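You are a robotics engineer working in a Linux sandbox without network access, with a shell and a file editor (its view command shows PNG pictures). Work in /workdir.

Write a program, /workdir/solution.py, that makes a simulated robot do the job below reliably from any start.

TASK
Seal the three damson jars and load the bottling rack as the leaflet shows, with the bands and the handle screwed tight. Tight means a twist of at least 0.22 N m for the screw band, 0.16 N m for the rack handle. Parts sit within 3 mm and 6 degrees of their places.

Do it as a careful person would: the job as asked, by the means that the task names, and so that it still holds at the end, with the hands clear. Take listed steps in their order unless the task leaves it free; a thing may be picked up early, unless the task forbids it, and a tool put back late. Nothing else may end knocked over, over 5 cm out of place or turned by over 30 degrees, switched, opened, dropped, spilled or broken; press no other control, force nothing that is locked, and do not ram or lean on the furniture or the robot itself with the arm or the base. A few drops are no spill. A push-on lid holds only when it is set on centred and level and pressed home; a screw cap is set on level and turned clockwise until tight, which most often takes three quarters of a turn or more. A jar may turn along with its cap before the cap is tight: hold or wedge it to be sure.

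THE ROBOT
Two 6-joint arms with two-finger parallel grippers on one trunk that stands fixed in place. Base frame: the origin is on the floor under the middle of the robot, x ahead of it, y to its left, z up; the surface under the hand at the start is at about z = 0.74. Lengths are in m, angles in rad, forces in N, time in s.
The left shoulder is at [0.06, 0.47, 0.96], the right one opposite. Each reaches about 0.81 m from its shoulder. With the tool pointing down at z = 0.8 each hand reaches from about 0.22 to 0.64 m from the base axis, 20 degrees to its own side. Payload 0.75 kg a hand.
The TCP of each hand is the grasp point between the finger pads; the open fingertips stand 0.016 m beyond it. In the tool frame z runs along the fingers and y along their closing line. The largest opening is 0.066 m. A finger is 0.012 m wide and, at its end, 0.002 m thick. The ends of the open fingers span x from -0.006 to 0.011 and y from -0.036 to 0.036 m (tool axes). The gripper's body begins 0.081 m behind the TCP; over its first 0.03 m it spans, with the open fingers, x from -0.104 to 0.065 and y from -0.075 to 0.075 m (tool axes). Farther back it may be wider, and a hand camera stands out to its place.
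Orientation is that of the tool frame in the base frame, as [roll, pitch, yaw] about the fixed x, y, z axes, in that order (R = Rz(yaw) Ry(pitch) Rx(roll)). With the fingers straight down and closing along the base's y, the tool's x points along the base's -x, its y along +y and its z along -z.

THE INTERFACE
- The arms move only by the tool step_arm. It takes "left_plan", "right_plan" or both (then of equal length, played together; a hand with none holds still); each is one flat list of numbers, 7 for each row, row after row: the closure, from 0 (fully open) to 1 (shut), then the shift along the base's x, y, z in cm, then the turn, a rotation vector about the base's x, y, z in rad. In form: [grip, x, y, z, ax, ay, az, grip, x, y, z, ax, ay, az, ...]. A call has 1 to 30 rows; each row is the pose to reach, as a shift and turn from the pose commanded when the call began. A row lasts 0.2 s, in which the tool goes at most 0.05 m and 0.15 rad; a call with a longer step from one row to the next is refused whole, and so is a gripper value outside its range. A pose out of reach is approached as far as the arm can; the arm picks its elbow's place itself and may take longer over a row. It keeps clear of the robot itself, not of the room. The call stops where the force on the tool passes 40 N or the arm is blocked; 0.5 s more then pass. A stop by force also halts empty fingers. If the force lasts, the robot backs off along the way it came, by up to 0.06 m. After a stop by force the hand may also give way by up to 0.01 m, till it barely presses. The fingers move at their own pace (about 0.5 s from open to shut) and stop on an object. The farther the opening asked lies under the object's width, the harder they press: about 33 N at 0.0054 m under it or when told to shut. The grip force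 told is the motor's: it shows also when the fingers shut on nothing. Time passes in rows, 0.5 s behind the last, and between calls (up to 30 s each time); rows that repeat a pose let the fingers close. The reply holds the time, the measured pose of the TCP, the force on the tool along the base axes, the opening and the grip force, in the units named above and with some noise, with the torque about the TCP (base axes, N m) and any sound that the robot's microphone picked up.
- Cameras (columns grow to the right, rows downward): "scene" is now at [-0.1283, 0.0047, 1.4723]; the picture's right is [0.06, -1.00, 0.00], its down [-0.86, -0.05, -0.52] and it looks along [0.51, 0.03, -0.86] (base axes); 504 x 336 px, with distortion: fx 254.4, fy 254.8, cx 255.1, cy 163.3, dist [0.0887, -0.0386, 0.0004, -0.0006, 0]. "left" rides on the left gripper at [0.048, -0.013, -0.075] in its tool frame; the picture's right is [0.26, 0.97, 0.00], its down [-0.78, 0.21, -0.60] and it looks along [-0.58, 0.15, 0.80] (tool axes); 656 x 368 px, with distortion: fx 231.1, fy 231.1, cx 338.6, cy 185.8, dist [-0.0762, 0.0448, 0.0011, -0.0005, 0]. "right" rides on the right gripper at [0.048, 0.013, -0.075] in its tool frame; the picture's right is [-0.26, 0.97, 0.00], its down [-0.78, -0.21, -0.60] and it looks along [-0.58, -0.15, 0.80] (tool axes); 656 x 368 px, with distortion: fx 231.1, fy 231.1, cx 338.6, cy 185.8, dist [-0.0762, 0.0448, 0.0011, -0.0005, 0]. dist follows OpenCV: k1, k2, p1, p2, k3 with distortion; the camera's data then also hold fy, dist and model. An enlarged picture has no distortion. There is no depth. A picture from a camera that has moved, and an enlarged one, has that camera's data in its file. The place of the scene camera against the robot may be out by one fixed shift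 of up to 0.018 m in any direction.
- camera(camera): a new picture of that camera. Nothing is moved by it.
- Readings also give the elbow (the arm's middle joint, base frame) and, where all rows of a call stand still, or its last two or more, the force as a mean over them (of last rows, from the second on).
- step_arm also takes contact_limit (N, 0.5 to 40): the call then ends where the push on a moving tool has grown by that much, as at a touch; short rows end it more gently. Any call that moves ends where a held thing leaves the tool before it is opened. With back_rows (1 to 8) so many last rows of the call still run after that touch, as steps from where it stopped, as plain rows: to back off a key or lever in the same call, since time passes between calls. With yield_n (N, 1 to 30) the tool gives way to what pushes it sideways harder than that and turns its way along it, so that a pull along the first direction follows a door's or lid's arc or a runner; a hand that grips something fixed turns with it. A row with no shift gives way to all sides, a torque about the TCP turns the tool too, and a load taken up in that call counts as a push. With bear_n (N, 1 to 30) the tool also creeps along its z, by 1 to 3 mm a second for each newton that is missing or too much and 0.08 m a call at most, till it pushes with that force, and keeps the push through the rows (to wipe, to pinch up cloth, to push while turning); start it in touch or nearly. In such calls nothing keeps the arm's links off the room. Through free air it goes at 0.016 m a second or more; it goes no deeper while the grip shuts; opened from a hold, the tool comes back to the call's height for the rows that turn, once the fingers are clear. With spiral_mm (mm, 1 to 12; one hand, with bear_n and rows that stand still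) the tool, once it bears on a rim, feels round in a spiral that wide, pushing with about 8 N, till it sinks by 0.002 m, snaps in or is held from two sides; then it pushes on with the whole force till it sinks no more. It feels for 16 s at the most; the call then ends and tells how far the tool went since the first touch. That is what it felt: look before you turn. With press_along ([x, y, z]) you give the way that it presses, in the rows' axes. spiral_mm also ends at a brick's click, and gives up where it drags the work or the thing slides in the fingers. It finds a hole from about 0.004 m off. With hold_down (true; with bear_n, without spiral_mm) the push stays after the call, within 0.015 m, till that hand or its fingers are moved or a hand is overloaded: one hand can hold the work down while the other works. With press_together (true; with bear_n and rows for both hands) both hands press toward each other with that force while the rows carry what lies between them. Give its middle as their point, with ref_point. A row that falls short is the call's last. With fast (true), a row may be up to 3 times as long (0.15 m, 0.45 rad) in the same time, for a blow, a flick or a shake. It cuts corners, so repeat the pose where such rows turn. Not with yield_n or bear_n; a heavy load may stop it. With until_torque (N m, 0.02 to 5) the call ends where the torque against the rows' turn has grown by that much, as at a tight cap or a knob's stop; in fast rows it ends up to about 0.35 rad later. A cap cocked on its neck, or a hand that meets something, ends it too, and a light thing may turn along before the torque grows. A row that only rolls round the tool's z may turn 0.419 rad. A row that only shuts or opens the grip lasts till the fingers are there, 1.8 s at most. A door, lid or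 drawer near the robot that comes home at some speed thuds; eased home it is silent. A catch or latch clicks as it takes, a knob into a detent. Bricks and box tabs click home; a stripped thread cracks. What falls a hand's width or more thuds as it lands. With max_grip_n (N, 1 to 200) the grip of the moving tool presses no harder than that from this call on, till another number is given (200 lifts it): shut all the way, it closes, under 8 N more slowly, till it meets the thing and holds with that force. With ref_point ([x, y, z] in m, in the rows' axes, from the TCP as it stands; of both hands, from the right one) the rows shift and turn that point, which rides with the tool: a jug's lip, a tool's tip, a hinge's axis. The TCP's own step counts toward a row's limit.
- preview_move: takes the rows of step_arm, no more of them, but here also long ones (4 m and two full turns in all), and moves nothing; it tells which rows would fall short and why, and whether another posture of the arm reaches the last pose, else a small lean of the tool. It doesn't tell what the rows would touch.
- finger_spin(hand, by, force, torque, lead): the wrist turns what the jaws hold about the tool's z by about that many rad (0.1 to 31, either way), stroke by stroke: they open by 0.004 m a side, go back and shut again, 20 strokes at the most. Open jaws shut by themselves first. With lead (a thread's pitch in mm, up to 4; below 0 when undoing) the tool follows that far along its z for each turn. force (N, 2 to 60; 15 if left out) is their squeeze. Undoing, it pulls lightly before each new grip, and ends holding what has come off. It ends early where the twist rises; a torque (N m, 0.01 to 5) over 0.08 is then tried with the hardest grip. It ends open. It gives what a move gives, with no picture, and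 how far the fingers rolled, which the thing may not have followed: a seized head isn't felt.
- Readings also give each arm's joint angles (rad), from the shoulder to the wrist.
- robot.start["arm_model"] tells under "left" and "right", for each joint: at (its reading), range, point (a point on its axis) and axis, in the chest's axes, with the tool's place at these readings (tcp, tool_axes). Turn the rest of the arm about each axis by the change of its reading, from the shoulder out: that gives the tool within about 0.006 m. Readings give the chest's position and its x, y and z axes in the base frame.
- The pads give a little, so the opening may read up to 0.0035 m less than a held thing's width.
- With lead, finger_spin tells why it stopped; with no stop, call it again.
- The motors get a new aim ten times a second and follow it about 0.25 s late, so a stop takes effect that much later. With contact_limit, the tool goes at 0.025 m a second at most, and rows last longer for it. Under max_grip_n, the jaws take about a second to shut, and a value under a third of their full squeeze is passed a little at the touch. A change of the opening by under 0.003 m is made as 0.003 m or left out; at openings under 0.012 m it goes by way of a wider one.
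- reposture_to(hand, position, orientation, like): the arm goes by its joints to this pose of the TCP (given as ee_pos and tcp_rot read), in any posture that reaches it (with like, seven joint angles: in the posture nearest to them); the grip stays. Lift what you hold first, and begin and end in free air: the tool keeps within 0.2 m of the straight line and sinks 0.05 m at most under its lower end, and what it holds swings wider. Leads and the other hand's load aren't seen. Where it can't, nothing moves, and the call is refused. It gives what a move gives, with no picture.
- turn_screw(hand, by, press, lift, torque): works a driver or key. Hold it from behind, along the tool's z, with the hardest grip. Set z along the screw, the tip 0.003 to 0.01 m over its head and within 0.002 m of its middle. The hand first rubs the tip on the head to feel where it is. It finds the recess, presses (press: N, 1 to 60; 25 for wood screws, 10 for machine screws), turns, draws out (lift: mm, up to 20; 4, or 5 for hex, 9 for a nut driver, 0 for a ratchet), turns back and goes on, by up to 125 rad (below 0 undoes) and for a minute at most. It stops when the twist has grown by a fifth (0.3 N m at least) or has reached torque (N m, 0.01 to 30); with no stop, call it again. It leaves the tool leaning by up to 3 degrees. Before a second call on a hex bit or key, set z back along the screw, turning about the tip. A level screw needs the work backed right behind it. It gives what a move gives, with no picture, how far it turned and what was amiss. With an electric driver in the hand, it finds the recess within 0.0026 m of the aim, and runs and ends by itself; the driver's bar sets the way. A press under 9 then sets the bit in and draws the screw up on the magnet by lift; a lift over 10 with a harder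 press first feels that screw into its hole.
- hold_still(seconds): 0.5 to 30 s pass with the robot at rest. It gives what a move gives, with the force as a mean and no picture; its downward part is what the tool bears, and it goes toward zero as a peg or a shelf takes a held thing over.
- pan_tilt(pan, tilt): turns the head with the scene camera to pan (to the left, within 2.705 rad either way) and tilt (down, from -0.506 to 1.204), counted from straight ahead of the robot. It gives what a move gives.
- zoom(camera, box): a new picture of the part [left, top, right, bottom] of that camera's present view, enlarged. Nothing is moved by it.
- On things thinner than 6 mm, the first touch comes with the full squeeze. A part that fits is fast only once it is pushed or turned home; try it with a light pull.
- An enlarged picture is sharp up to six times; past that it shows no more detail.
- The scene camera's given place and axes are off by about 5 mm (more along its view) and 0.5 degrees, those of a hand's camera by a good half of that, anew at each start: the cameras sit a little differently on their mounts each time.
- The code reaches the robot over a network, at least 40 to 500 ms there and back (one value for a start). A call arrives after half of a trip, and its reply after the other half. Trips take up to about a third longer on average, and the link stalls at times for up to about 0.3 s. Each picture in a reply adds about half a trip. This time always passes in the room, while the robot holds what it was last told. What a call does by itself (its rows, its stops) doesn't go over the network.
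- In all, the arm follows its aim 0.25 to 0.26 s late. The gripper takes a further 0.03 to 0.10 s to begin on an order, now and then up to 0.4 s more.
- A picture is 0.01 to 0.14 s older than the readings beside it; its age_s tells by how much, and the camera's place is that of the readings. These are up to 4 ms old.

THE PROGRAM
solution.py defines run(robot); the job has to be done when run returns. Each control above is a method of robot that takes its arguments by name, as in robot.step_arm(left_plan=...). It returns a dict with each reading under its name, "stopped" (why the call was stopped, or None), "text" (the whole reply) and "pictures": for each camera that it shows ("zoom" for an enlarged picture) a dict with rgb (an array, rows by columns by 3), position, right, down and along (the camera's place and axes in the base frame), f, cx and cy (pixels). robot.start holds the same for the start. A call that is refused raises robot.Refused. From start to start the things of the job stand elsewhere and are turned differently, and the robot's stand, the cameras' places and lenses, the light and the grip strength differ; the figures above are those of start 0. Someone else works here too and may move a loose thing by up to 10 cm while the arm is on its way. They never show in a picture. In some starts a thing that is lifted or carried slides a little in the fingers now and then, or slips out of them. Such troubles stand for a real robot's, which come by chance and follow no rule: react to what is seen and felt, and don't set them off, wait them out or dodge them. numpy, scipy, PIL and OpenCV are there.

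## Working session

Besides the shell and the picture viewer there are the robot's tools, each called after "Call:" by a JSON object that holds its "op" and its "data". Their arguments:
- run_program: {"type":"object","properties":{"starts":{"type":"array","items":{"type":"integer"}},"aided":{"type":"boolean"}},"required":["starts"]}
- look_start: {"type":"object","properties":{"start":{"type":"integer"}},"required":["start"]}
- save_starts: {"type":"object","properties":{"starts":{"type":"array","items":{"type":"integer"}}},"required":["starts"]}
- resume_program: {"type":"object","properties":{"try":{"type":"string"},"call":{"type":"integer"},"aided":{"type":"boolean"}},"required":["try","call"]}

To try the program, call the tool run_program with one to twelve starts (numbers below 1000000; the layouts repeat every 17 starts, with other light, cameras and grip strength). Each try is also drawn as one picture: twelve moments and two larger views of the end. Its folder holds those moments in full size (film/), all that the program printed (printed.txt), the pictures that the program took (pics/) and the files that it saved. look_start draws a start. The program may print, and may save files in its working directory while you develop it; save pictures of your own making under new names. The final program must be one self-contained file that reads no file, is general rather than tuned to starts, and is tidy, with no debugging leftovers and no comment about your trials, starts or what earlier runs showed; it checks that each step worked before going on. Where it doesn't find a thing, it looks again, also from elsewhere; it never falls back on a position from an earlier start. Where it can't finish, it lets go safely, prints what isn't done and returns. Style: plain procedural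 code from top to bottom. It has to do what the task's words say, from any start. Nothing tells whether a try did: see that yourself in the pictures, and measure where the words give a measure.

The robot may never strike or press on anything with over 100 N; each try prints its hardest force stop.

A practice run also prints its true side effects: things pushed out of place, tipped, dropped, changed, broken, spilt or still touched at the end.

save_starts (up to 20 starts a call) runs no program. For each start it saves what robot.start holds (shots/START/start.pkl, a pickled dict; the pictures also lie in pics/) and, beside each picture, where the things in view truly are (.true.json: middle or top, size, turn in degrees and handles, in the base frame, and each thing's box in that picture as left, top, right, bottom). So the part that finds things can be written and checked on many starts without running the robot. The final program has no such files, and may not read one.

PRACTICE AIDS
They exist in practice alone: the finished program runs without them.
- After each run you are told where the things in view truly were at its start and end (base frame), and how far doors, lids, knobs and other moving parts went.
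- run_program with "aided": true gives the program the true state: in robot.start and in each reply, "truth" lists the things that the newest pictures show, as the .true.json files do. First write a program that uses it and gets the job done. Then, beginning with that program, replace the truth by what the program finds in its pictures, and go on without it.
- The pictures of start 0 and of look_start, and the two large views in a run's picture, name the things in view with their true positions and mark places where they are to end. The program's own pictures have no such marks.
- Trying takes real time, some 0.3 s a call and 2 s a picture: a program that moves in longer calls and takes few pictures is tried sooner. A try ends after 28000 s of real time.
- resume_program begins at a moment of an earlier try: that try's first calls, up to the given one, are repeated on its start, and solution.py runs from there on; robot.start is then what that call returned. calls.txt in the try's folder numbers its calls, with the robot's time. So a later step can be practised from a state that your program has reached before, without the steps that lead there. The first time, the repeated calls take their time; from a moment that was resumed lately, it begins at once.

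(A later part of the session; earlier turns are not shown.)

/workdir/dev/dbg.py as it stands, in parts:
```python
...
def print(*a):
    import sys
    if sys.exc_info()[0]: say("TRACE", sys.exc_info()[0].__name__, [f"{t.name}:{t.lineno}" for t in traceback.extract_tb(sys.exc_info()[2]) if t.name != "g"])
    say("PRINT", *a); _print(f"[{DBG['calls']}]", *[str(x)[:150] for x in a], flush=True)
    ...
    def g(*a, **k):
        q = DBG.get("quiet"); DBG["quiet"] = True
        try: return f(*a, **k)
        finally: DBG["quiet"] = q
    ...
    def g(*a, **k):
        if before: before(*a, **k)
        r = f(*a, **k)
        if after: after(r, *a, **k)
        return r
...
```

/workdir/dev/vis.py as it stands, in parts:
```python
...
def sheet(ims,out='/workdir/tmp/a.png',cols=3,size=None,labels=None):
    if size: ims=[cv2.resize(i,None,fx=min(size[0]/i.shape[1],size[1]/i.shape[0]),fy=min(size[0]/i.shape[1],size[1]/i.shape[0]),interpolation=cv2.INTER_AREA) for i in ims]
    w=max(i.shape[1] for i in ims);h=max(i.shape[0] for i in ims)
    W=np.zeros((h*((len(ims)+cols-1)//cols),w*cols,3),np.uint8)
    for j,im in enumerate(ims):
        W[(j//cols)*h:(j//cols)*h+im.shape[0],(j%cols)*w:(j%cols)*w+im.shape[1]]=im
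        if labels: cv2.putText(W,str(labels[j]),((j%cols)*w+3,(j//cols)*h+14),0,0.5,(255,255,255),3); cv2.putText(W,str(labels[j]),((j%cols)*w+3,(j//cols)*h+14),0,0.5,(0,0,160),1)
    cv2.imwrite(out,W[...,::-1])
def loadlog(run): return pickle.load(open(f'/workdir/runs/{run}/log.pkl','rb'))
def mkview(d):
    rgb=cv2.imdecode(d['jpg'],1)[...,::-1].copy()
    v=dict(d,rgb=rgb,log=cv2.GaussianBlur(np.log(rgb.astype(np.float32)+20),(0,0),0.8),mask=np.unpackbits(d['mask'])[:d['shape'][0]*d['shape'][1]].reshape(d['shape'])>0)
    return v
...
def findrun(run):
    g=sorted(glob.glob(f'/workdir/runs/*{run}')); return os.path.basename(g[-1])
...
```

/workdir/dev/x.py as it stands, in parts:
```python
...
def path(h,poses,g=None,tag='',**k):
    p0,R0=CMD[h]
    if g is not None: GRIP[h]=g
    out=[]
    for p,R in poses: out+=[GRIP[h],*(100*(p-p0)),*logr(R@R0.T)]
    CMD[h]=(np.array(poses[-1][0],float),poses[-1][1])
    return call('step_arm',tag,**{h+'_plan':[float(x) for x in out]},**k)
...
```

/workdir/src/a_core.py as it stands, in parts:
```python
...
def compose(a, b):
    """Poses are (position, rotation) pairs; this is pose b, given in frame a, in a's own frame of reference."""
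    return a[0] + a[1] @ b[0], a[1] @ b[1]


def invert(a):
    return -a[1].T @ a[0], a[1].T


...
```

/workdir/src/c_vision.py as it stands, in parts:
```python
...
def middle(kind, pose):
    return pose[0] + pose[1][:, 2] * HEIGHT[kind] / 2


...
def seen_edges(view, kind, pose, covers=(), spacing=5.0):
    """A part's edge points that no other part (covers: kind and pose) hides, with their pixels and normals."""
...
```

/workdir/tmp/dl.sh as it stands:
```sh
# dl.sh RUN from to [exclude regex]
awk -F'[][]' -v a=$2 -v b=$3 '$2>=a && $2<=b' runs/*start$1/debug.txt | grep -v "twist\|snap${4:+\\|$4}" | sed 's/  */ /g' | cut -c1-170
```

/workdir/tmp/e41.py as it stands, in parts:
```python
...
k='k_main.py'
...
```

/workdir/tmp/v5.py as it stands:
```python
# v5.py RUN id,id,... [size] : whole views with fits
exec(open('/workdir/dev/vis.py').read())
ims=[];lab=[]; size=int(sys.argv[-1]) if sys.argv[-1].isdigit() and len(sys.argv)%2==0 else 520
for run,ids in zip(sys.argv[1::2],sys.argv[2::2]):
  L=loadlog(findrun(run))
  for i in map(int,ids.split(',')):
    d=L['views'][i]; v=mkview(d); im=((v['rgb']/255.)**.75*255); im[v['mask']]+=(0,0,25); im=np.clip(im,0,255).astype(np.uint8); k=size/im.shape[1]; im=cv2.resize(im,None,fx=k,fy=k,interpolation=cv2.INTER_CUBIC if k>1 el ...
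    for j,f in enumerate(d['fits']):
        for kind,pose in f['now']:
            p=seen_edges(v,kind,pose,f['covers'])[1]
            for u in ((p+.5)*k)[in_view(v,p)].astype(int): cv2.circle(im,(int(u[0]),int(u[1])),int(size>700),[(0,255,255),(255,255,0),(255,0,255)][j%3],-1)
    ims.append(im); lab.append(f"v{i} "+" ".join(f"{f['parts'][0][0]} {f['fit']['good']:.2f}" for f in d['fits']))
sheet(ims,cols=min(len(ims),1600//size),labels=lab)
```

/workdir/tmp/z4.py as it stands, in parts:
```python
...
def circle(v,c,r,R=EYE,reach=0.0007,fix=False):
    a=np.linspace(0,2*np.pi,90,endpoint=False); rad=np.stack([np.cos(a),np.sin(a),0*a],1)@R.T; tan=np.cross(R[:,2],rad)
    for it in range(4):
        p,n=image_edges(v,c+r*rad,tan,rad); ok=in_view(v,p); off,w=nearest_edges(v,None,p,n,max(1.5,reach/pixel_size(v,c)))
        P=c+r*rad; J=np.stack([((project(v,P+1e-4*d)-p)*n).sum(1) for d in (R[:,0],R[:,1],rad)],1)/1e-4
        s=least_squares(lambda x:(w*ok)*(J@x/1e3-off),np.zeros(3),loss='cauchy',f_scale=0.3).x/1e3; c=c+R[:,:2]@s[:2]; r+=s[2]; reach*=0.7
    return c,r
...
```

```bash
cd /workdir && sh tmp/dl.sh 150 369 445
```

```text
[369] fit v64 rack good 0.91 n 210 motion [-0.7 -0.1 0.6 2.1 -7.2 -5.9] at [458.1 40.3 757.6]
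[369] fit v64 lid good 0.93 n 245 motion [ 1.5 1. 0.3 7.8 -9.1 0.2] at [418.1 93.2 836.1]
[369] SITS True lid [1.5 1. 0.3] tilt 0.7 lid:[427, 92, 836] y-179 t0 jar:[426, 91, 790] y58 t0
[369] PLAN band [639, 67, 752] tilt 0 err [-1.6, 1.7, 0.8] t0 left lean 45 w 0.06 -> 2
[374] fit v65 band good 0.84 n 340 motion [ 1.6 -0.9 0.2 -1.2 0.8 -0. ] at [640.1 65.6 751.9]
[376] fit v66 band good 0.86 n 352 motion [-0.1 -0.4 0.4 1.6 3.1 0. ] at [640. 65.3 752.3]
[382] gripped band [640, 65, 752] tilt 0 err [-0.1, 1.5, 0.3] t0 width 0.0577 force 25.8 off [ 0. -1.1 0.3] moved [ 0.1 -0.3 -0.1]
[385] fit v67 band good 0.56 n 161 motion [ 3.6 -6.1 -7.8 100.3 36.2 0.6] at [468. 22.7 865.6]
[385] fit v67 band good 0.53 n 156 motion [ 3.5 -6.6 -7.9 -45.1 1.9 3.9] at [467.8 22.7 865.6]
[385] fit v67 band good 0.44 n 165 motion [ 0.5 -5. -2.7 47.1 60.1 -5.6] at [465.1 23.4 870.5]
[385] fit v67 band good 0.56 n 163 motion [ 4.2 -6.8 -8.2 -182. -52.6 -1.1] at [468.4 23. 865.6]
[385] fit v67 band good 0.18 n 219 motion [ 3. 0.7 3. 37.5 -31.6 13. ] at [467.8 28.5 876.2]
[385] fit v67 band good 0.34 n 111 motion [ 1.3 -2.1 -1.9 -161.8 -12.4 13.8] at [465.4 28.1 872.2]
[385] fit v67 band good 0.22 n 249 motion [ 1.2 3.2 6.5 -22.8 44.4 -23.5] at [466.1 30.5 879.7]
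[385] fit v67 rack good 0.83 n 112 motion [-0.2 -0.1 0.7 -0.3 -0.7 -2. ] at [457.9 40.3 757.7]
[385] fit v67 lid good 0.82 n 179 motion [ 1.7 2.1 0.1 -5.8 -5.2 -0. ] at [525.2 51.7 836.2]
[391] settled 0.6 [ 0.2 -0. 0.4]
[391] over [ 0.9 -0.5 22.4]
[392] over [-1.4 0.2 13. ]
[393] over [-2.7 -0.3 10.6]
[394] over [ 1.8 -2.6 9.6]
[395] over [ 2.7 -3.8 8.1]
[396] over [ 1.3 -2.7 7.6]
[397] over [ 0.5 -3.3 7.5]
[398] over [ 1.3 -5. 7.6]
[399] over [ 0.7 -3.2 7. ]
[400] over [ 0.3 -3.3 7.3]
[401] over [ 1.4 -4.9 7. ]
[404] fit v68 band good 0.57 n 191 motion [ 0. 0.3 0.3 -2.1 1.8 -0.5] at [465.6 71.1 909. ]
[404] fit v68 band good 0.57 n 192 motion [ 0.5 -1.3 1.2 -146. -37.6 0.3] at [465.6 71.1 909. ]
[404] fit v68 band good 0.57 n 192 motion [ -0.3 1.7 -0.9 142.4 40.2 -1.5] at [465.6 71.1 909. ]
[404] fit v68 band good 0.56 n 191 motion [ 1.1 -2.9 1.9 -286.7 -83. -1.7] at [465.7 71.3 909. ]
[404] fit v68 band good 0.33 n 196 motion [-3.9 0.6 2. 43. 27.2 -4.3] at [462.4 68.7 913.3]
[404] fit v68 band good 0.29 n 254 motion [ -7.8 3.5 2.1 -14.5 -12.4 -4.2] at [456.4 79.4 908.7]
[404] fit v68 band good 0.21 n 278 motion [ 3.8 -1.4 -4.6 56.5 -23.6 17.6] at [470.4 65.7 908.2]
[404] fit v68 rack good 0.94 n 50 motion [ 0. -0.8 0.4 0. 0.2 0. ] at [458. 39.5 757.4]
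[404] fit v68 lid good 0.89 n 149 motion [-0.2 1.2 0.3 -8.6 -3. -0. ] at [523.3 49.9 836. ]
[411] settled 1.1 [-0.2 -0.3 -0. ]
[411] over [ 0.5 -0.8 22. ]
[412] over [-1. -0. 13.8]
[413] over [-1.8 0.2 10.2]
[414] over [ 1.7 -2.2 9.8]
[415] over [ 3.5 -2.7 7.5]
[416] over [ 3.5 -1.4 7. ]
[417] over [ 2.8 -1.3 6.9]
[418] over [ 3.4 -3.3 6.7]
[419] over [ 3.3 -2.1 6.9]
[420] over [ 1.6 -1.6 5.3]
[421] over [ 3.2 -3.5 4.7]
[424] fit v69 band good 0.50 n 172 motion [ 1.5 -5.4 -4.6 -21.4 23.3 0.5] at [464.9 41.8 885.6]
[424] fit v69 band good 0.48 n 158 motion [ 3.9 -4.3 -6.8 -15.7 39.1 6.4] at [466.9 44.5 882.5]
[424] fit v69 band good 0.49 n 173 motion [ 1.1 -4.1 -5.8 121.6 64.1 -3.9] at [464.8 41.8 885.6]
[424] fit v69 band good 0.48 n 156 motion [ 4.7 -5.3 -6.1 -152.1 -2.2 11.3] at [467.2 45.2 882.5]
[424] fit v69 band good 0.38 n 234 motion [ 1.5 3.6 1.5 0.5 -79.8 24.8] at [465.6 48.2 894.2]
[424] fit v69 band good 0.26 n 219 motion [-6.4 -1.4 2.2 1.3 -3.3 -2.3] at [455.7 50.8 890.4]
[424] fit v69 band good 0.27 n 250 motion [ 3.5 2. -0.9 46.3 -37.3 23.9] at [467.8 45.6 893.3]
[424] fit v69 rack good 0.97 n 58 motion [-0.1 -0.3 0.5 0.2 0.3 0. ] at [457.9 39.2 757.5]
[424] fit v69 lid good 0.86 n 157 motion [-0.5 1.5 0.6 -7.7 -3.6 -0. ] at [522.9 50. 836.5]
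[434] settled 0.8 [ 0.1 -0.4 0.7]
[434] over [ 2.1 -0.8 22.7]
[435] over [-0.2 0.2 12.2]
[436] over [-0.7 -0. 8.5]
[437] over [ 1.1 -1.1 1.9]
[438] fit v70 band good 0.44 n 256 motion [ -0.1 0.8 0.2 4.8 -11.4 0.3] at [524.6 49.1 839.7]
[438] fit v70 band good 0.40 n 233 motion [ 2.8 0.8 -0.2 -21.7 -20.6 -1.8] at [526.9 51.4 837.7]
[438] fit v70 band good 0.41 n 260 motion [ -1.5 2.7 -0.9 101.1 50.2 -2.9] at [523.7 49. 840.6]
[438] fit v70 band good 0.45 n 186 motion [ -2.9 -3.4 -0.3 -115. -33.4 -0.5] at [520.6 49.8 836.3]
[438] fit v70 band good 0.34 n 296 motion [ -0.6 10.4 4.6 21.2 -106.2 34.7] at [524.9 54.9 848.4]
[438] fit v70 band good 0.27 n 205 motion [ 0.1 -2.4 -2.2 -104.1 -31.3 -1.6] at [522.9 53.4 833.5]
[438] fit v70 band good 0.33 n 264 motion [ 1.8 9.3 1.3 63.3 -56.2 34.7] at [527.6 52.5 847.7]
[442] fit v71 rack good 1.00 n 42 motion [ 0.3 -0.8 0.2 -0.1 0. 0. ] at [458.2 38.5 757.2]
[442] fit v71 band good 0.15 n 189 motion [ 5.5 -3.8 -0.3 234.4 41.5 1.1] at [529.3 43.9 836.4]
[442] fit v71 band good 0.22 n 154 motion [ 2.1 -3. -1.6 -12.7 -42.5 -5.5] at [530.2 34.2 830.2]
[442] TRACE RuntimeError ['load:2344', 'make_move:2317', 'put_in:2153', 'accept:2514', 'accept:2127', 'sits:2097']
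[442] PRINT Trying again: the band is not seen in its place.
[443] SURVEY True
```

```bash
cd /workdir && python3 tmp/v5.py 038_start150 66,67,68,69,70,71 520
```

```text
(no output)
```

View /workdir/tmp/a.png

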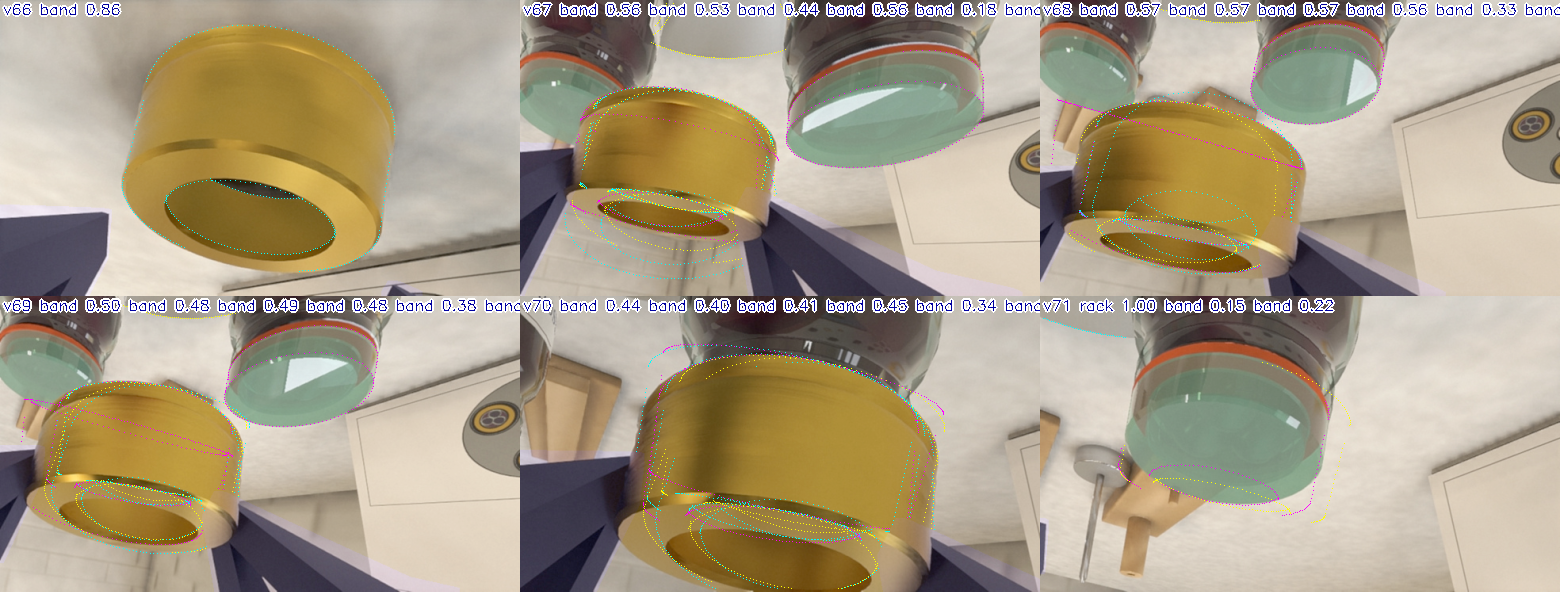

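```bash
cd /workdir && cat dev/vis.py; cat src/c_vision.py
```

```text
import sys,pickle,glob,os
for f in sorted(glob.glob('/workdir/src/[a-y]_*.py')): exec(compile(open(f).read(),f,'exec'))
np.set_printoptions(precision=2,suppress=True,linewidth=200)
def overlay(view,parts,k=2,crop=True,covers=(),gamma=1.0,pad=25):
    im=cv2.resize(view['rgb'],None,fx=k,fy=k,interpolation=cv2.INTER_CUBIC); A=[]
    if gamma!=1: im=((im/255.)**gamma*255).astype(np.uint8)
    for i,(kind,pose) in enumerate(parts):
        P,p,n=seen_edges(view,kind,pose,covers); ok=in_view(view,p); A+=list(p[ok])
        for q,o in zip(p,ok): cv2.circle(im,(int((q[0]+.5)*k),int((q[1]+.5)*k)),1,[(0,255,255),(255,255,0),(255,0,255),(0,255,0)][i%4] if o else (90,90,255),-1)
    if crop and A:
        A=np.array(A); a=np.maximum(0,(A.min(0)-pad)*k).astype(int); b=((A.max(0)+pad)*k).astype(int); im=im[a[1]:b[1],a[0]:b[0]]
    return im
def sheet(ims,out='/workdir/tmp/a.png',cols=3,size=None,labels=None):
    if size: ims=[cv2.resize(i,None,fx=min(size[0]/i.shape[1],size[1]/i.shape[0]),fy=min(size[0]/i.shape[1],size[1]/i.shape[0]),interpolation=cv2.INTER_AREA) for i in ims]
    w=max(i.shape[1] for i in ims);h=max(i.shape[0] for i in ims)
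    W=np.zeros((h*((len(ims)+cols-1)//cols),w*cols,3),np.uint8)
    for j,im in enumerate(ims):
        W[(j//cols)*h:(j//cols)*h+im.shape[0],(j%cols)*w:(j%cols)*w+im.shape[1]]=im
        if labels: cv2.putText(W,str(labels[j]),((j%cols)*w+3,(j//cols)*h+14),0,0.5,(255,255,255),3); cv2.putText(W,str(labels[j]),((j%cols)*w+3,(j//cols)*h+14),0,0.5,(0,0,160),1)
    cv2.imwrite(out,W[...,::-1])
def loadlog(run): return pickle.load(open(f'/workdir/runs/{run}/log.pkl','rb'))
def mkview(d):
    rgb=cv2.imdecode(d['jpg'],1)[...,::-1].copy()
    v=dict(d,rgb=rgb,log=cv2.GaussianBlur(np.log(rgb.astype(np.float32)+20),(0,0),0.8),mask=np.unpackbits(d['mask'])[:d['shape'][0]*d['shape'][1]].reshape(d['shape'])>0)
    return v
def useworld(L): WORLD.update(L['world']); ARM.update(L['arm'])
def findrun(run):
    g=sorted(glob.glob(f'/workdir/runs/*{run}')); return os.path.basename(g[-1])
def crop(view,parts,covers=(),size=380,pad=20,gamma=0.8,dots=True,around=None):
    im=((view['rgb']/255.)**gamma*255); im[view['mask']]+=(0,0,25); im=np.clip(im,0,255).astype(np.uint8)
    pts=[seen_edges(view,k,pose,list(covers)+parts[:i]+parts[i+1:])[1] for i,(k,pose) in enumerate(parts)]; A=np.vstack(pts) if around is None else project(view,around); A=A[in_view(dict(view,mask=view['mask']&False),A)]
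    if not len(A): A=np.array([[0,0],im.shape[1::-1]])
    a=np.maximum(0,A.min(0)-pad).astype(int); b=np.minimum(im.shape[1::-1],A.max(0)+pad).astype(int)
    k=size/max(b-a); im=cv2.resize(im[a[1]:b[1],a[0]:b[0]],None,fx=k,fy=k,interpolation=cv2.INTER_CUBIC if k>1 else cv2.INTER_AREA)
    for i,p in enumerate(pts if dots else []):
        for u in ((p-a+.5)*k)[in_view(view,p)].astype(int): cv2.circle(im,(int(u[0]),int(u[1])),int(size>500),[(0,255,255),(255,255,0),(255,0,255)][i%3],-1)
    return im
# ---------------------------------------------------------------- the parts' shapes

def tube(r_out, z0, z1, edges="tbw", r_in=0.0, x=0.0, y=0.0):
    """A tube or cylinder, sizes in mm. Edges that show: t(op) and b(ottom) rims, T and B inner rims, w(all).

    A g among them marks glass, which hides only glass.
    """
    return (x / 1e3, y / 1e3, r_in / 1e3, r_out / 1e3, z0 / 1e3, z1 / 1e3, edges)


CUPS = [0.0662 * heading(np.pi / 2 + k * 2 * np.pi / 3) for k in range(3)]
SHAPE = {
    "rack": [tube(104.6, 0, 4, "t"), tube(13.8, 4, 20, "tw"), tube(3, 20, 34, "tw")]
    + [tube(34.4, 4, 26, "tTw", 31.3, 1e3 * c[0], 1e3 * c[1]) for c in CUPS],
    "jar": [tube(30, 0, 64, "bwg"), tube(26, 64, 84, "g"), tube(20.2, 84, 92, "g"), tube(27.3, 3, 63, "w"),
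            tube(23, 63, 81, "")],
    "ring": [tube(26, 0, 2.4, "tbTBw", 21)],
    "lid": [tube(26, 0, 9.2)],
    "band": [tube(29.6, 0, 3.6, "bB", 28), tube(29.35, 3.6, 22.9, "tw", 28), tube(28.4, 21.6, 23.7, "TB", 20)],
    "handle": [tube(13.3, 0, 3.9, "tbBw", 3.3), tube(7.5, 3.9, 95.2, "w"), tube(16.95, 95.2, 135, "tbTw", 4.1)],
    "thermometer": [tube(0.3, 0, 2, "b"), tube(1.3, 2, 4, ""), tube(2.5, 4, 85, "w"), tube(21, 85, 98)],
}
# Arcs that show on a jar's glass top: radius, height, from and to which angle off the viewer, darker inside (1) or out.
JAR_ARCS = [(20.0, 84.3, 0, 50, -1), (23.2, 80.7, 0, 150, 1), (26.7, 78.0, 0, 90, 1), (26.4, 80.4, 0, 30, -1),
            (25.9, 83.9, 30, 180, 1), (20.0, 91.9, 70, 180, 1), (20.6, 84.0, 135, 180, 1), (29.3, 65.3, 60, 115, 1)]
HEIGHT = {kind: max(t[5] for t in tubes) for kind, tubes in SHAPE.items()}
RADIUS = {kind: max(t[3] for t in tubes) for kind, tubes in SHAPE.items()}
SIZE = {kind: np.hypot(HEIGHT[kind], RADIUS[kind]) for kind in SHAPE}
# Parts that stand out by their colour are found by their outline in this mix of the log red, green and blue.
TINT = {"ring": np.array([1.0, -1.0, 0.0]), "band": np.array([0.4, 0.6, -1.0]), "jar": np.array([-0.5, -0.4, -0.3])}


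def middle(kind, pose):
    return pose[0] + pose[1][:, 2] * HEIGHT[kind] / 2


def opaque(kind):
    return [t for t in SHAPE[kind] if "g" not in t[6]]


def hidden(eye, points, tubes, slack=0.0003):
    """Which of the points lie behind one of the tubes, seen from eye (all in the tubes' frame)."""
    ray, out = points - eye, np.zeros(len(points), bool)
    a = ray[:, 0] ** 2 + ray[:, 1] ** 2 + 1e-18
    dz = np.where(np.abs(ray[:, 2]) < 1e-9, 1e-9, ray[:, 2])
    for x, y, r_in, r_out, z0, z1, _ in tubes:
        ox, oy = eye[0] - x, eye[1] - y
        b, c = ray[:, 0] * ox + ray[:, 1] * oy, ox * ox + oy * oy
        t0, t1 = (z0 + slack - eye[2]) / dz, (z1 - slack - eye[2]) / dz
        square = b * b - a * (c - (r_out - slack) ** 2)
        root = np.sqrt(np.maximum(square, 0))
        enter = np.maximum(np.maximum(np.minimum(t0, t1), 0), (-b - root) / a)
        leave = np.minimum(np.minimum(np.maximum(t0, t1), 1), (-b + root) / a)
        hit = (square > 0) & (enter < leave)
        if r_in > 0:
            square = b * b - a * (c - (r_in + slack) ** 2)
            root = np.sqrt(np.maximum(square, 0))
            hit &= ~((square > 0) & ((-b - root) / a <= enter) & ((-b + root) / a >= leave))
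        out |= hit
    return out


def outline(kind, pose, eye, step):
    """Points on the part's visible edges, a step apart, with their tangents and outward directions."""
    eye, layers = pose[1].T @ (eye - pose[0]), {}
    for x, y, r_in, r_out, z0, z1, edges in SHAPE[kind]:
        found = layers.setdefault("g" in edges, [np.zeros((0, 9))])
        for mark, r, z, cap, wall in (("t", r_out, z1, 1, 1), ("b", r_out, z0, -1, 1),
                                      ("T", r_in, z1, 1, -1), ("B", r_in, z0, -1, -1)):
            if mark in edges:
                a = np.linspace(0, 2 * np.pi, max(8, int(2 * np.pi * r / step)), endpoint=False)
                radial = np.stack([np.cos(a), np.sin(a), 0 * a], 1)
                P = [x, y, z] + r * radial
                rim = np.hstack([P, radial[:, [1, 0, 2]] * [-1, 1, 0], wall * radial + cap * UP])
                if kind in TINT:
                    rim = rim[cap * (eye[2] - z) * wall * ((eye - P) * radial).sum(1) < 0]
                found.append(rim)
        off = np.hypot(eye[0] - x, eye[1] - y)
        if "w" in edges and off > r_out:
            n = max(1, int((z1 - z0) / step))
            heights = np.outer(z0 + (z1 - z0) * (np.arange(n) + 0.5) / n, UP)
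            for sign in (-1, 1):
                radial = heading(np.arctan2(eye[1] - y, eye[0] - x) + sign * np.arccos(r_out / off))
                found.append(np.hstack([[x, y, 0] + r_out * radial + heights, np.tile(np.r_[UP, radial], (n, 1))]))
    layers = {glass: np.vstack(found) for glass, found in layers.items()}
    found = [P[~hidden(eye, P[:, :3], SHAPE[kind] if glass else opaque(kind))] for glass, P in layers.items()]
    for r, z, start, end, sign in JAR_ARCS if kind == "jar" else ():
        a = np.arange(np.radians(start), np.radians(end), 700 * step / r) + 350 * step / r
        a = np.arctan2(eye[1], eye[0]) + np.r_[a, -a]
        radial = np.stack([np.cos(a), np.sin(a), 0 * a], 1)
        found.append(np.hstack([(r * radial + z * UP) / 1e3, radial[:, [1, 0, 2]] * [-1, 1, 0], sign * radial]))
    found = np.vstack(found)
    return pose[0] + found[:, :3] @ pose[1].T, found[:, 3:6] @ pose[1].T, found[:, 6:] @ pose[1].T


# ---------------------------------------------------------------- pictures

def project(view, points):
    X = (np.asarray(points) - view["pose"][0]) @ view["pose"][1]
    depth = np.maximum(X[..., 2], 1e-3)
    x, y = X[..., 0] / depth, X[..., 1] / depth
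    if view["dist"] is not None:
        k1, k2, p1, p2, k3 = view["dist"]
        r2 = np.minimum(x * x + y * y, 4.0)
        k = 1 + r2 * (k1 + r2 * (k2 + r2 * k3))
        x, y = x * k + 2 * p1 * x * y + p2 * (r2 + 2 * x * x), y * k + p1 * (r2 + 2 * y * y) + 2 * p2 * x * y
    return np.stack([view["cx"] + view["fx"] * x, view["cy"] + view["fy"] * y], -1)


def read_view(picture):
    """A picture with its camera's data as read; "log" is its smoothed logarithm, "mask" what is not to be used."""
    u, _, vt = np.linalg.svd(np.stack([picture["right"], picture["down"], picture["along"]], 1))
    rgb = np.asarray(picture["rgb"])
    return {"rgb": rgb, "log": cv2.GaussianBlur(np.log(rgb.astype(np.float32) + 20), (0, 0), 0.8),
            "pose": (np.array(picture["position"], float), u @ vt), "mask": np.zeros(rgb.shape[:2], bool),
            "fx": picture["f"], "fy": picture.get("fy", picture["f"]), "cx": picture["cx"], "cy": picture["cy"],
            "dist": picture.get("dist")}


def in_view(view, pixels, border=3):
    rows, cols = view["mask"].shape
    u, v = pixels[..., 0], pixels[..., 1]
    inside = (u > border) & (u < cols - 1 - border) & (v > border) & (v < rows - 1 - border)
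    inside[inside] = ~view["mask"][v[inside].astype(int), u[inside].astype(int)]
    return inside


def pixel_size(view, point):
    """The length in m that one pixel covers at a point."""
    return max(0.03, (point - view["pose"][0]) @ view["pose"][1][:, 2]) / view["fx"]


def sample(image, pixels):
    pixels = pixels.astype(np.float32)
    return cv2.remap(image, pixels[..., 0], pixels[..., 1], cv2.INTER_LINEAR, borderMode=cv2.BORDER_REPLICATE)


def image_edges(view, P, tangent, outward):
    """Pixels of edge points, and the edges' outward normals in the picture."""
    p = project(view, P)
    along = project(view, P + 1e-4 * tangent) - p
    n = along[:, ::-1] * [1, -1] / (np.linalg.norm(along, axis=1)[:, None] + 1e-12)
    n *= np.where(((project(view, P + 1e-4 * outward) - p) * n).sum(1) < 0, -1, 1)[:, None]
    return p, n


def seen_edges(view, kind, pose, covers=(), spacing=5.0):
    """A part's edge points that no other part (covers: kind and pose) hides, with their pixels and normals."""
    eye = view["pose"][0]
    P, tangent, outward = outline(kind, pose, eye, max(spacing * pixel_size(view, pose[0]), 0.0008))
    keep = (P - eye) @ view["pose"][1][:, 2] > 0.02
    for other, (p, R) in covers:
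        keep &= ~hidden(R.T @ (eye - p), (P - p) @ R, opaque(other), -0.0003)
    return (P[keep],) + image_edges(view, P[keep], tangent[keep], outward[keep])


def nearest_edges(view, tint, p, n, reach):
    """For each pixel, the offset along its normal to the best edge within about reach pixels, and that edge's weight."""
    step = max(0.5, reach / 6)
    s = np.arange(-np.ceil(2 * reach / step) - 2, np.ceil(2 * reach / step) + 2.5) * step
    line = p[:, None] + s[:, None] * n[:, None]
    side = (n[:, ::-1] * [1, -1])[:, None]
    profile = sum(sample(view["log"], line + k * side) for k in (-1.2, 0, 1.2)) / 3
    rise = (profile[:, 2:] - profile[:, :-2]) / min(2 * step, 2.5)
    g = np.linalg.norm(rise, axis=2) if tint is None else np.maximum(-rise @ tint, 0) * 1.5
    peaks = (g[:, 1:-1] > g[:, :-2]) & (g[:, 1:-1] >= g[:, 2:])
    score = np.sqrt(np.minimum(g[:, 1:-1], 0.3)) * peaks * np.exp(-0.5 * (s[2:-2] / reach) ** 2)
    i, rows = score.argmax(1) + 1, np.arange(len(g))
    a, b, c = g[rows, i - 1], g[rows, i], g[rows, i + 1]
    real = score.max(1) > 0
    offset = s[i + 1] + step * 0.5 * (a - c) / np.minimum(a - 2 * b + c, -1e-9) * real
    return offset, np.clip((b - 0.012) / 0.05, 0, 1) * real


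def edge_field(view, tint, blur):
    """Two images that tell each pixel's edge direction, weighted by how distinct the edge is."""
    key = (None if tint is None else tuple(tint), round(blur, 1))
    if key not in view:
        for old in [old for old in view if isinstance(old, tuple)][:-3]:
            del view[old]
        image = view["log"] if tint is None else (view["log"] @ tint.astype(np.float32))[..., None]
        gy, gx = np.gradient(image, axis=(0, 1))
        xx, yy, xy = (gx * gx).sum(2), (gy * gy).sum(2), (gx * gy).sum(2)
        if tint is None:
            shading = sum(np.square(cv2.GaussianBlur(g, (0, 0), 3)).sum(2) for g in (gx, gy))
            field = np.dstack([xx - yy, 2 * xy]) / (xx + yy + 3 * shading + 0.04 ** 2)[..., None]
        else:
            field = -np.dstack([gx, gy]) / np.sqrt(xx + yy + 0.08 ** 2)[..., None]
        field[view["mask"]] = 0
        field[[0, -1]] = field[:, [0, -1]] = 0
        view[key] = cv2.GaussianBlur(field.astype(np.float32), (0, 0), blur)
    return view[key]


def edge_match(view, tint, pixels, n, blur):
    """How well edges with normals n lie on the picture's edges, summed, for each row of their pixels."""
    if tint is None:
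        n = np.stack([n[:, 0] ** 2 - n[:, 1] ** 2, 2 * n[:, 0] * n[:, 1]], 1)
    return np.einsum("spk,pk->s", sample(edge_field(view, tint, blur), pixels), n)


def moved(pose, centre, motion):
    """The pose after a motion: a shift and a rotation vector about centre."""
    R = turn(motion[3:])
    return centre + motion[:3] + R @ (pose[0] - centre), R @ pose[1]


def match_shifts(view, parts, shifts, stride, covers, spacing=8.0):
    """How well the parts' edges lie on the picture's after each of the shifts, which are a stride (pixels) apart."""
    score, count = np.zeros(len(shifts)), 1
    for i, (kind, pose) in enumerate(parts):
        P, p, n = seen_edges(view, kind, pose, list(covers) + parts[:i] + parts[i + 1:], spacing)
        if len(p):
            flow = (project(view, P + 1e-3 * EYE[:, None]) - p).reshape(3, -1) / 1e-3
            score += edge_match(view, TINT.get(kind), p + (shifts @ flow).reshape(len(shifts), -1, 2), n, 0.6 * stride)
            count += len(p)
    return score / count


def slide(view, parts, centre, spread, motion, reach, depth, covers, rolls):
    """Search a grid around motion, reach across the line of sight and depth along it, for the best matches of edges."""
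    size, (eye, axes), now = pixel_size(view, centre), view["pose"], centre + motion[:3]
    stride = max(0.7, reach / size / 11)
    steps = np.arange(-np.ceil(reach / size / stride), np.ceil(reach / size / stride) + 1) * stride
    ray, freedom = unit(now - eye), np.diag(np.square(spread[:3]))
    to_pixels = (project(view, now + 1e-3 * EYE) - project(view, now)).T / 1e-3
    across = freedom @ to_pixels.T @ np.linalg.inv(to_pixels @ freedom @ to_pixels.T)
    depths = np.linspace(-depth, depth, 5) if depth > 2 * stride * size else [0.0]
    grid = np.stack(np.meshgrid(steps, steps, depths), -1).reshape(-1, 3) @ np.vstack([across.T, ray])
    peaks = []
    for roll in rolls:
        trial = np.r_[motion[:3], turn_of(turn(roll * (UP if spread[3] < spread[5] else ray)) @ turn(motion[3:]))]
        score = match_shifts(view, [(kind, moved(pose, centre, trial)) for kind, pose in parts], grid, stride, covers)
        score *= np.exp(-0.01 * np.square((motion[:3] + grid) / spread[:3]).sum(1))
        for _ in range(3):
            i = score.argmax()
            peaks.append((score[i], trial + np.r_[grid[i], 0, 0, 0]))
            apart = grid - grid[i]
            score[np.linalg.norm(apart - 0.8 * np.outer(apart @ ray, ray), axis=1) < 2.2 * stride * size] = -1
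    peaks.sort(key=lambda peak: -peak[0])
    return [motion for score, motion in peaks[:4] if score >= min(0.7 * peaks[0][0], peaks[0][0])]


def refine(edges_at, centre, spread, motion, reach):
    """Least squares for the motion that lays edges on the pictures'.

    edges_at(motion) lists (view, tint, points, pixels, normals); spread is the prior's (3 m, 3 rad); reach is in m.
    """
    prior, motion = np.diag(1 / np.square(spread)), np.array(motion, float)
    fit = {"motion": motion, "good": 0.0, "count": 0, "info": 0 * prior}
    for wide in list(reach * 0.75 ** np.arange(max(2, int(np.log(reach / 0.0002) / 0.29)))) + [0]:
        rows = []
        for view, tint, P, p, n in edges_at(motion):
            keep = in_view(view, p)
            if keep.any():
                P, p, n, size = P[keep], p[keep], n[keep], pixel_size(view, centre)
                floor = max(1.0, 0.0003 / size)
                width = max(floor, wide / size)
                offset, weight = nearest_edges(view, tint, p, n, width)
                J = np.stack([((project(view, P + 1e-4 * d) - p) * n).sum(1) for d in EYE], 1) / 1e-4
                J = np.hstack([J, np.cross(P - centre - motion[:3], J)])
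                rows.append(np.column_stack([J / width, offset / width, weight, np.full(len(P), width / floor)]))
        if not rows:
            return fit
        rows = np.vstack(rows)
        J, offset, weight, step = rows[:, :6], rows[:, 6], rows[:, 7], np.zeros(6)
        trust = min(1.0, 60 / len(rows)) / 0.4 ** 2
        for _ in range(4):
            w = trust * weight / (1 + ((offset - J @ step) / 0.5) ** 2)
            info = (J * w[:, None]).T @ J
            step = np.linalg.solve(info + prior, J.T @ (w * offset) - prior @ motion)
        motion = np.r_[motion[:3] + step[:3], turn_of(turn(step[3:]) @ turn(motion[3:]))]
        good = float(np.mean((np.abs(offset - J @ step) * rows[:, 8] < 0.9) * np.minimum(1, 2 * weight)))
        fit = {"motion": motion, "good": good, "count": len(rows), "info": info}
    return fit


def align(views, parts, spread, search=0.0, covers=(), reach=0.001, roll=0.0):
    """Fit parts (kind and pose), moving as one body, to the views; fit["pose"] is that of the first part.

    They may be off by search (m) and roll (rad) as a whole, and after that their edges by reach (m).
    """
    centre = middle(*parts[0])

    def edges_at(motion):
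        now = [(k, moved(pose, centre, motion)) for k, pose in parts]
        return [(view, TINT.get(k)) + seen_edges(view, k, pose, list(covers) + now[:i] + now[i + 1:])
                for view in views for i, (k, pose) in enumerate(now)]

    starts, spread, rolls = [np.zeros(6)], np.array(spread), np.linspace(-roll, roll, 5 if roll else 1)
    if search:
        depth = min(0.016, 2 / norm(unit(centre - views[0]["pose"][0]) / spread[:3]))
        starts = [slide(views[0], parts, centre, spread, rough, 0.3 * search, 0.6 * depth, covers, 0.3 * rolls)[0]
                  for rough in slide(views[0], parts, centre, spread, starts[0], search, depth, covers, rolls)]
    fit = max((refine(edges_at, centre, spread, start, max(reach, search / 25)) for start in starts),
              key=lambda fit: fit["good"] * fit["count"] ** 0.3 - 0.02 * norm(fit["motion"] / spread) ** 2)
    fit["pose"], fit["centre"] = moved(parts[0][1], centre, fit["motion"]), centre + fit["motion"][:3]
    return fit
```

```bash
cd /workdir && cat > tmp/h1.py <<'E'
# held fits: kind, lean, good, slide
exec(open('/workdir/dev/vis.py').read())
kinds=sys.argv[1].split(',')
for run in sorted(glob.glob('/workdir/runs/03[568]_*')):
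    if not os.path.exists(run+'/log.pkl'): continue
    L=loadlog(os.path.basename(run)); out=[]
    for d in L['views']:
        F=[f for f in d['fits'] if f.get('search')==0.007 and f.get('reach')==0.002 and f['parts'][0][0] in kinds]
        if not F: continue
        best=F[0]
        for f in F[1:]:
            if f['fit']['good']>best['fit']['good']+0.07: best=f
        g0=compose(invert(d['tool']),F[0]['parts'][0][1]); g=compose(invert(d['tool']),best['fit']['pose']); k=F[0]['parts'][0][0]
        lean=lambda g: np.degrees(np.arctan2(g[1][0,2],-g[1][2,2]))
        m=(middle(k,g)-middle(k,g0))*1e3
        out.append(f"v{d['id']}:{k[0]}{lean(g0):.0f}{lean(g)-lean(g0):+.0f}|{best['fit']['good']:.2f}|{m[0]:.0f},{m[2]:.0f}")
    print(os.path.basename(run),' '.join(out))
E
python3 tmp/h1.py band
```

```text
035_start102 v66:b-24+1|0.80|-0,-0 v91:b-12+1|0.72|0,-0 v92:b-11+0|0.72|-0,0 v93:b-11+0|0.71|0,-0 v111:b0+0|0.74|0,-1
035_start103 v100:b-35+1|0.72|-1,0 v137:b-12+0|0.77|-2,0 v138:b-12-1|0.78|-0,-0 v181:b-13+1|0.68|0,-0 v182:b-12-0|0.68|0,-0 v183:b-12-0|0.69|-0,-0 v184:b-12-0|0.63|-0,0 v185:b-13-1|0.68|0,-1 v186:b-13-0|0.69|-0,-0 v187:b-14-0|0.64|-0,0 v188:b-14-0|0.66|-0,-0 v189:b-14-1|0.67|0,-0 v190:b-15-0|0.64|-0,0 v191:b-15-1|0.60|0,-0 v192:b-15+0|0.65|-0,0 v194:b-15-0|0.76|0,-1 v198:b-24+0|0.69|0,-1 v199:b-24-0|0.69|0,-0 v200:b-24-0|0.72|-0,0 v201:b-24-0|0.69|0,-0 v202:b-24-0|0.70|-0,-0 v203:b-24+0|0.66|-0,0 v204:b-24+0|0.29|3,-2 v205:b-31-2|0.67|-0,-0 v206:b-33+0|0.77|0,-0
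035_start106 
035_start110 
035_start111 
035_start113 v212:b-12+0|0.64|1,-1 v213:b-11+0|0.62|0,-0 v214:b-11+0|0.67|0,0 v215:b-11-4|0.66|0,-1 v225:b0+0|0.73|-0,-1 v226:b1+0|0.73|-0,-0 v227:b1+1|0.70|0,-0 v237:b0+2|0.76|0,5
035_start117 v81:b-12+1|0.70|0,-1 v82:b-12-0|0.73|0,-0 v83:b-12-0|0.70|0,-0 v84:b-12-1|0.71|-0,-0 v85:b-13-1|0.69|-0,-0 v86:b-14-1|0.71|-0,-0 v87:b-15-1|0.71|-0,-0 v88:b-15-0|0.70|0,-0 v89:b-16-0|0.72|-0,-0 v90:b-16-1|0.70|-0,-0 v91:b-17-0|0.69|-0,-0 v92:b-17-0|0.70|-0,0 v93:b-18-1|0.73|-0,-0 v94:b-19-1|0.70|-0,-0 v96:b-19-1|0.90|-0,-0 v100:b-0+0|0.77|-1,-1 v101:b0-0|0.78|-0,-0 v102:b-0-1|0.76|-0,-0 v103:b-1-0|0.76|0,-0 v113:b-0+0|0.75|0,-0 v121:b-24+0|0.44|-1,-1 v123:b-24+1|0.85|-1,-0 v127:b24-1|0.72|1,0 v128:b22+1|0.66|0,-0 v129:b24-0|0.64|0,0 v130:b23-0|0.60|0,0 v131:b23-2|0.53|-1,1 v132:b20-1|0.27|5,-2 v134:b20-1|0.27|4,-1 v136:b20-1|0.28|4,-1 v138:b20-5|0.32|-4,5 v140:b20-1|0.26|5,-2 v141:b20-1|0.28|4,-2 v142:b20-1|0.25|5,-2 v143:b20-5|0.32|-4,5 v144:b20-1|0.26|4,-2
035_start118 v62:b-12+0|0.70|-1,-1 v72:b-12+1|0.71|0,-0 v73:b-11+0|0.72|0,0 v84:b-0+0|0.79|1,-0 v85:b0+7|0.26|4,-0 v86:b26+3|0.62|0,-1 v87:b29+2|0.68|0,-0 v88:b32+21|0.63|4,-1 v89:b53+1|0.75|0,-0
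036_start121 
036_start124 v73:b-12+1|0.71|0,0 v74:b-11+9|0.73|0,0 v75:b-2+2|0.75|1,5 v76:b0+0|0.79|-0,-0 v77:b1-1|0.79|0,-0 v78:b-0+0|0.77|0,-0 v79:b-0-0|0.77|0,-0 v80:b-1-1|0.77|0,-1 v81:b-2-2|0.78|0,-1 v82:b-4+0|0.73|0,0 v83:b-4+4|0.68|0,-1 v94:b0+0|0.72|0,-0 v95:b0+4|0.67|1,-1 v106:b-0+0|0.72|-0,-0 v107:b0+2|0.70|-0,-1
036_start125 v75:b-24-0|0.79|-2,-1 v76:b-24-1|0.75|-0,-0 v123:b-12+0|0.70|-0,-1 v124:b-12+0|0.71|-0,-0 v125:b-12-1|0.69|0,-0 v126:b-13+0|0.73|-0,0 v127:b-13-0|0.72|0,-0 v128:b-13+0|0.66|0,-0 v129:b-13-1|0.75|0,-0 v140:b0-0|0.67|0,-0 v141:b0+16|0.66|0,-1 v142:b16-2|0.74|0,0 v143:b14+26|0.76|1,-1 v144:b40+1|0.79|0,0 v145:b41+25|0.75|2,-0 v146:b66-12|0.64|-1,-1 v147:b54+0|0.70|-0,1 v148:b55+0|0.70|0,-0 v149:b55-2|0.64|-0,-0 v150:b53-9|0.73|0,-2 v151:b44+0|0.76|-0,0 v152:b44-0|0.69|-0,0
036_start129 v67:b-12+0|0.66|0,-0 v68:b-11-1|0.75|0,-0 v79:b0+0|0.72|0,-0 v80:b0-1|0.71|-0,-1 v81:b-1-1|0.65|0,-0 v82:b-2-0|0.76|0,-0 v93:b-1-0|0.61|1,-0 v94:b-1+2|0.68|0,-1
036_start132 v71:b-44-0|0.43|0,1 v72:b-44+0|0.72|0,-1 v77:b-35+0|0.73|-0,-0 v78:b-35+0|0.75|0,0 v79:b-35-0|0.73|0,-1 v90:b-12+0|0.66|1,-1 v91:b-12-1|0.77|-0,-0 v102:b-23+0|0.75|1,-1 v103:b-23-1|0.85|-1,-1
036_start133 v71:b-55+1|0.90|-0,-2 v72:b-54-0|0.92|0,-0 v73:b-54+0|0.92|0,-0 v74:b-54-0|0.90|0,0 v75:b-54-0|0.93|0,0 v76:b-54-0|0.93|0,0 v77:b-54+0|0.92|-0,-0 v78:b-54-0|0.91|0,0 v79:b-54-0|0.92|0,0 v80:b-54-0|0.93|0,0 v81:b-54-0|0.93|0,0 v82:b-54-0|0.92|0,0 v83:b-54+0|0.93|-0,0 v84:b-54+0|0.87|-0,-1 v85:b-54-1|0.81|-0,2 v90:b-24+1|0.79|-1,-1 v91:b-23-1|0.75|0,-0 v127:b-24+39|0.58|-1,4 v146:b-35+0|0.77|-2,0 v147:b-35+0|0.78|0,-0 v180:b-12+1|0.69|-0,-1 v181:b-12-0|0.80|-0,-0
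036_start134 v69:b-12+0|0.69|0,-0 v70:b-11-6|0.72|1,-3 v71:b-17-1|0.81|0,-0 v82:b0+1|0.69|0,-0 v83:b1-1|0.72|0,-3 v84:b0-1|0.76|2,-5 v85:b-0-22|0.77|-2,-3 v86:b-22-0|0.69|-0,-0 v87:b-22+2|0.82|-0,0 v98:b-0+0|0.66|-0,-0 v99:b0+1|0.68|0,-3 v100:b1-0|0.57|1,-5 v101:b1-0|0.59|1,-1
036_start135 v66:b-12+0|0.70|1,-0 v67:b-12-0|0.74|0,-2 v78:b-12+1|0.73|1,-0 v79:b-11+0|0.69|-0,0 v80:b-11+1|0.74|0,-0 v81:b-10-2|0.76|-0,-1 v92:b0+0|0.64|-0,-0 v93:b0-1|0.69|2,-1
038_start137 v111:b-35+0|0.73|0,-1 v112:b-35+1|0.82|0,-0 v151:b-12-0|0.61|-0,-0 v152:b-12-1|0.74|-0,-2 v178:b-24+1|0.75|-0,0 v179:b-23-0|0.80|0,-0
038_start138 
038_start139 
038_start140 v101:b-0-0|0.65|-0,-0 v102:b-1-1|0.83|-1,-1 v119:b-12-0|0.63|-1,0 v120:b-12-0|0.79|-0,0 v131:b-12+0|0.70|-1,0 v132:b-12+0|0.81|-1,0
038_start143 v67:b-12+1|0.70|0,0 v68:b-11-1|0.80|0,-1 v79:b0+1|0.65|0,0 v80:b1-1|0.68|0,-1 v91:b0+1|0.57|-0,0 v92:b1-1|0.67|-1,-1
038_start144 v77:b-24+1|0.80|2,-0 v78:b-23+0|0.82|0,0 v79:b-23-0|0.82|0,-0 v80:b-23-1|0.84|0,-1 v91:b-12+1|0.69|0,0 v92:b-11+1|0.68|-0,0 v93:b-10+0|0.72|0,-0 v94:b-10+1|0.80|-0,-1 v105:b-24+1|0.72|2,-0 v106:b-23-0|0.83|0,-1
038_start148 v104:b-35+0|0.71|0,1 v105:b-35+0|0.85|0,-0 v116:b-11+1|0.59|1,0 v117:b-11-4|0.64|-0,-0 v118:b-15-0|0.71|0,-1 v129:b-12+0|0.70|0,0 v130:b-11-0|0.72|0,-1
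038_start150 v67:b-46-6|0.56|1,10 v68:b-52+0|0.57|-0,-0 v69:b-52+1|0.50|0,7 v70:b-51-0|0.44|0,-1 v87:b-24+1|0.80|-1,0 v88:b-23-1|0.89|1,-1 v101:b1+0|0.54|-0,0 v102:b1-0|0.66|1,-1
```

```bash
cd /workdir && cat > tmp/h2.py <<'E'
# h2.py RUN ids : held views with the initial (magenta) and first fit (cyan)
exec(open('/workdir/dev/vis.py').read())
ims=[];lab=[]
for run,ids in zip(sys.argv[1::2],sys.argv[2::2]):
  L=loadlog(findrun(run))
  for i in map(int,ids.split(',')):
    d=L['views'][i]; v=mkview(d); F=[f for f in d['fits'] if f.get('search')==0.007 and f.get('reach')==0.002]
    best=F[0]
    for f in F[1:]:
        if f['fit']['good']>best['fit']['good']+0.07: best=f
    k=F[0]['parts'][0][0]
    im=((v['rgb']/255.)**.8*255); im[v['mask']]+=(0,0,25); im=np.clip(im,0,255).astype(np.uint8)
    pts=[seen_edges(v,k,p,())[1] for p in (best['fit']['pose'],F[0]['parts'][0][1])]; A=np.vstack(pts)
    a=np.maximum(0,A.min(0)-50).astype(int); b=np.minimum(im.shape[1::-1],A.max(0)+50).astype(int); s=780/max(b-a); im=cv2.resize(im[a[1]:b[1],a[0]:b[0]],None,fx=s,fy=s,interpolation=cv2.INTER_CUBIC)
    for p,c in zip(pts,[(0,255,255),(255,0,255)]):
        for u in ((p-a+.5)*s).astype(int): cv2.circle(im,(int(u[0]),int(u[1])),1,c,-1)
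    ims.append(im); lab.append(f"v{i} {best['fit']['good']:.2f} w {d['width']}")
sheet(ims,cols=2,labels=lab)
E
python3 tmp/h2.py 038_start150 67,69,70 038_start148 104
```

```text
(no output)
```

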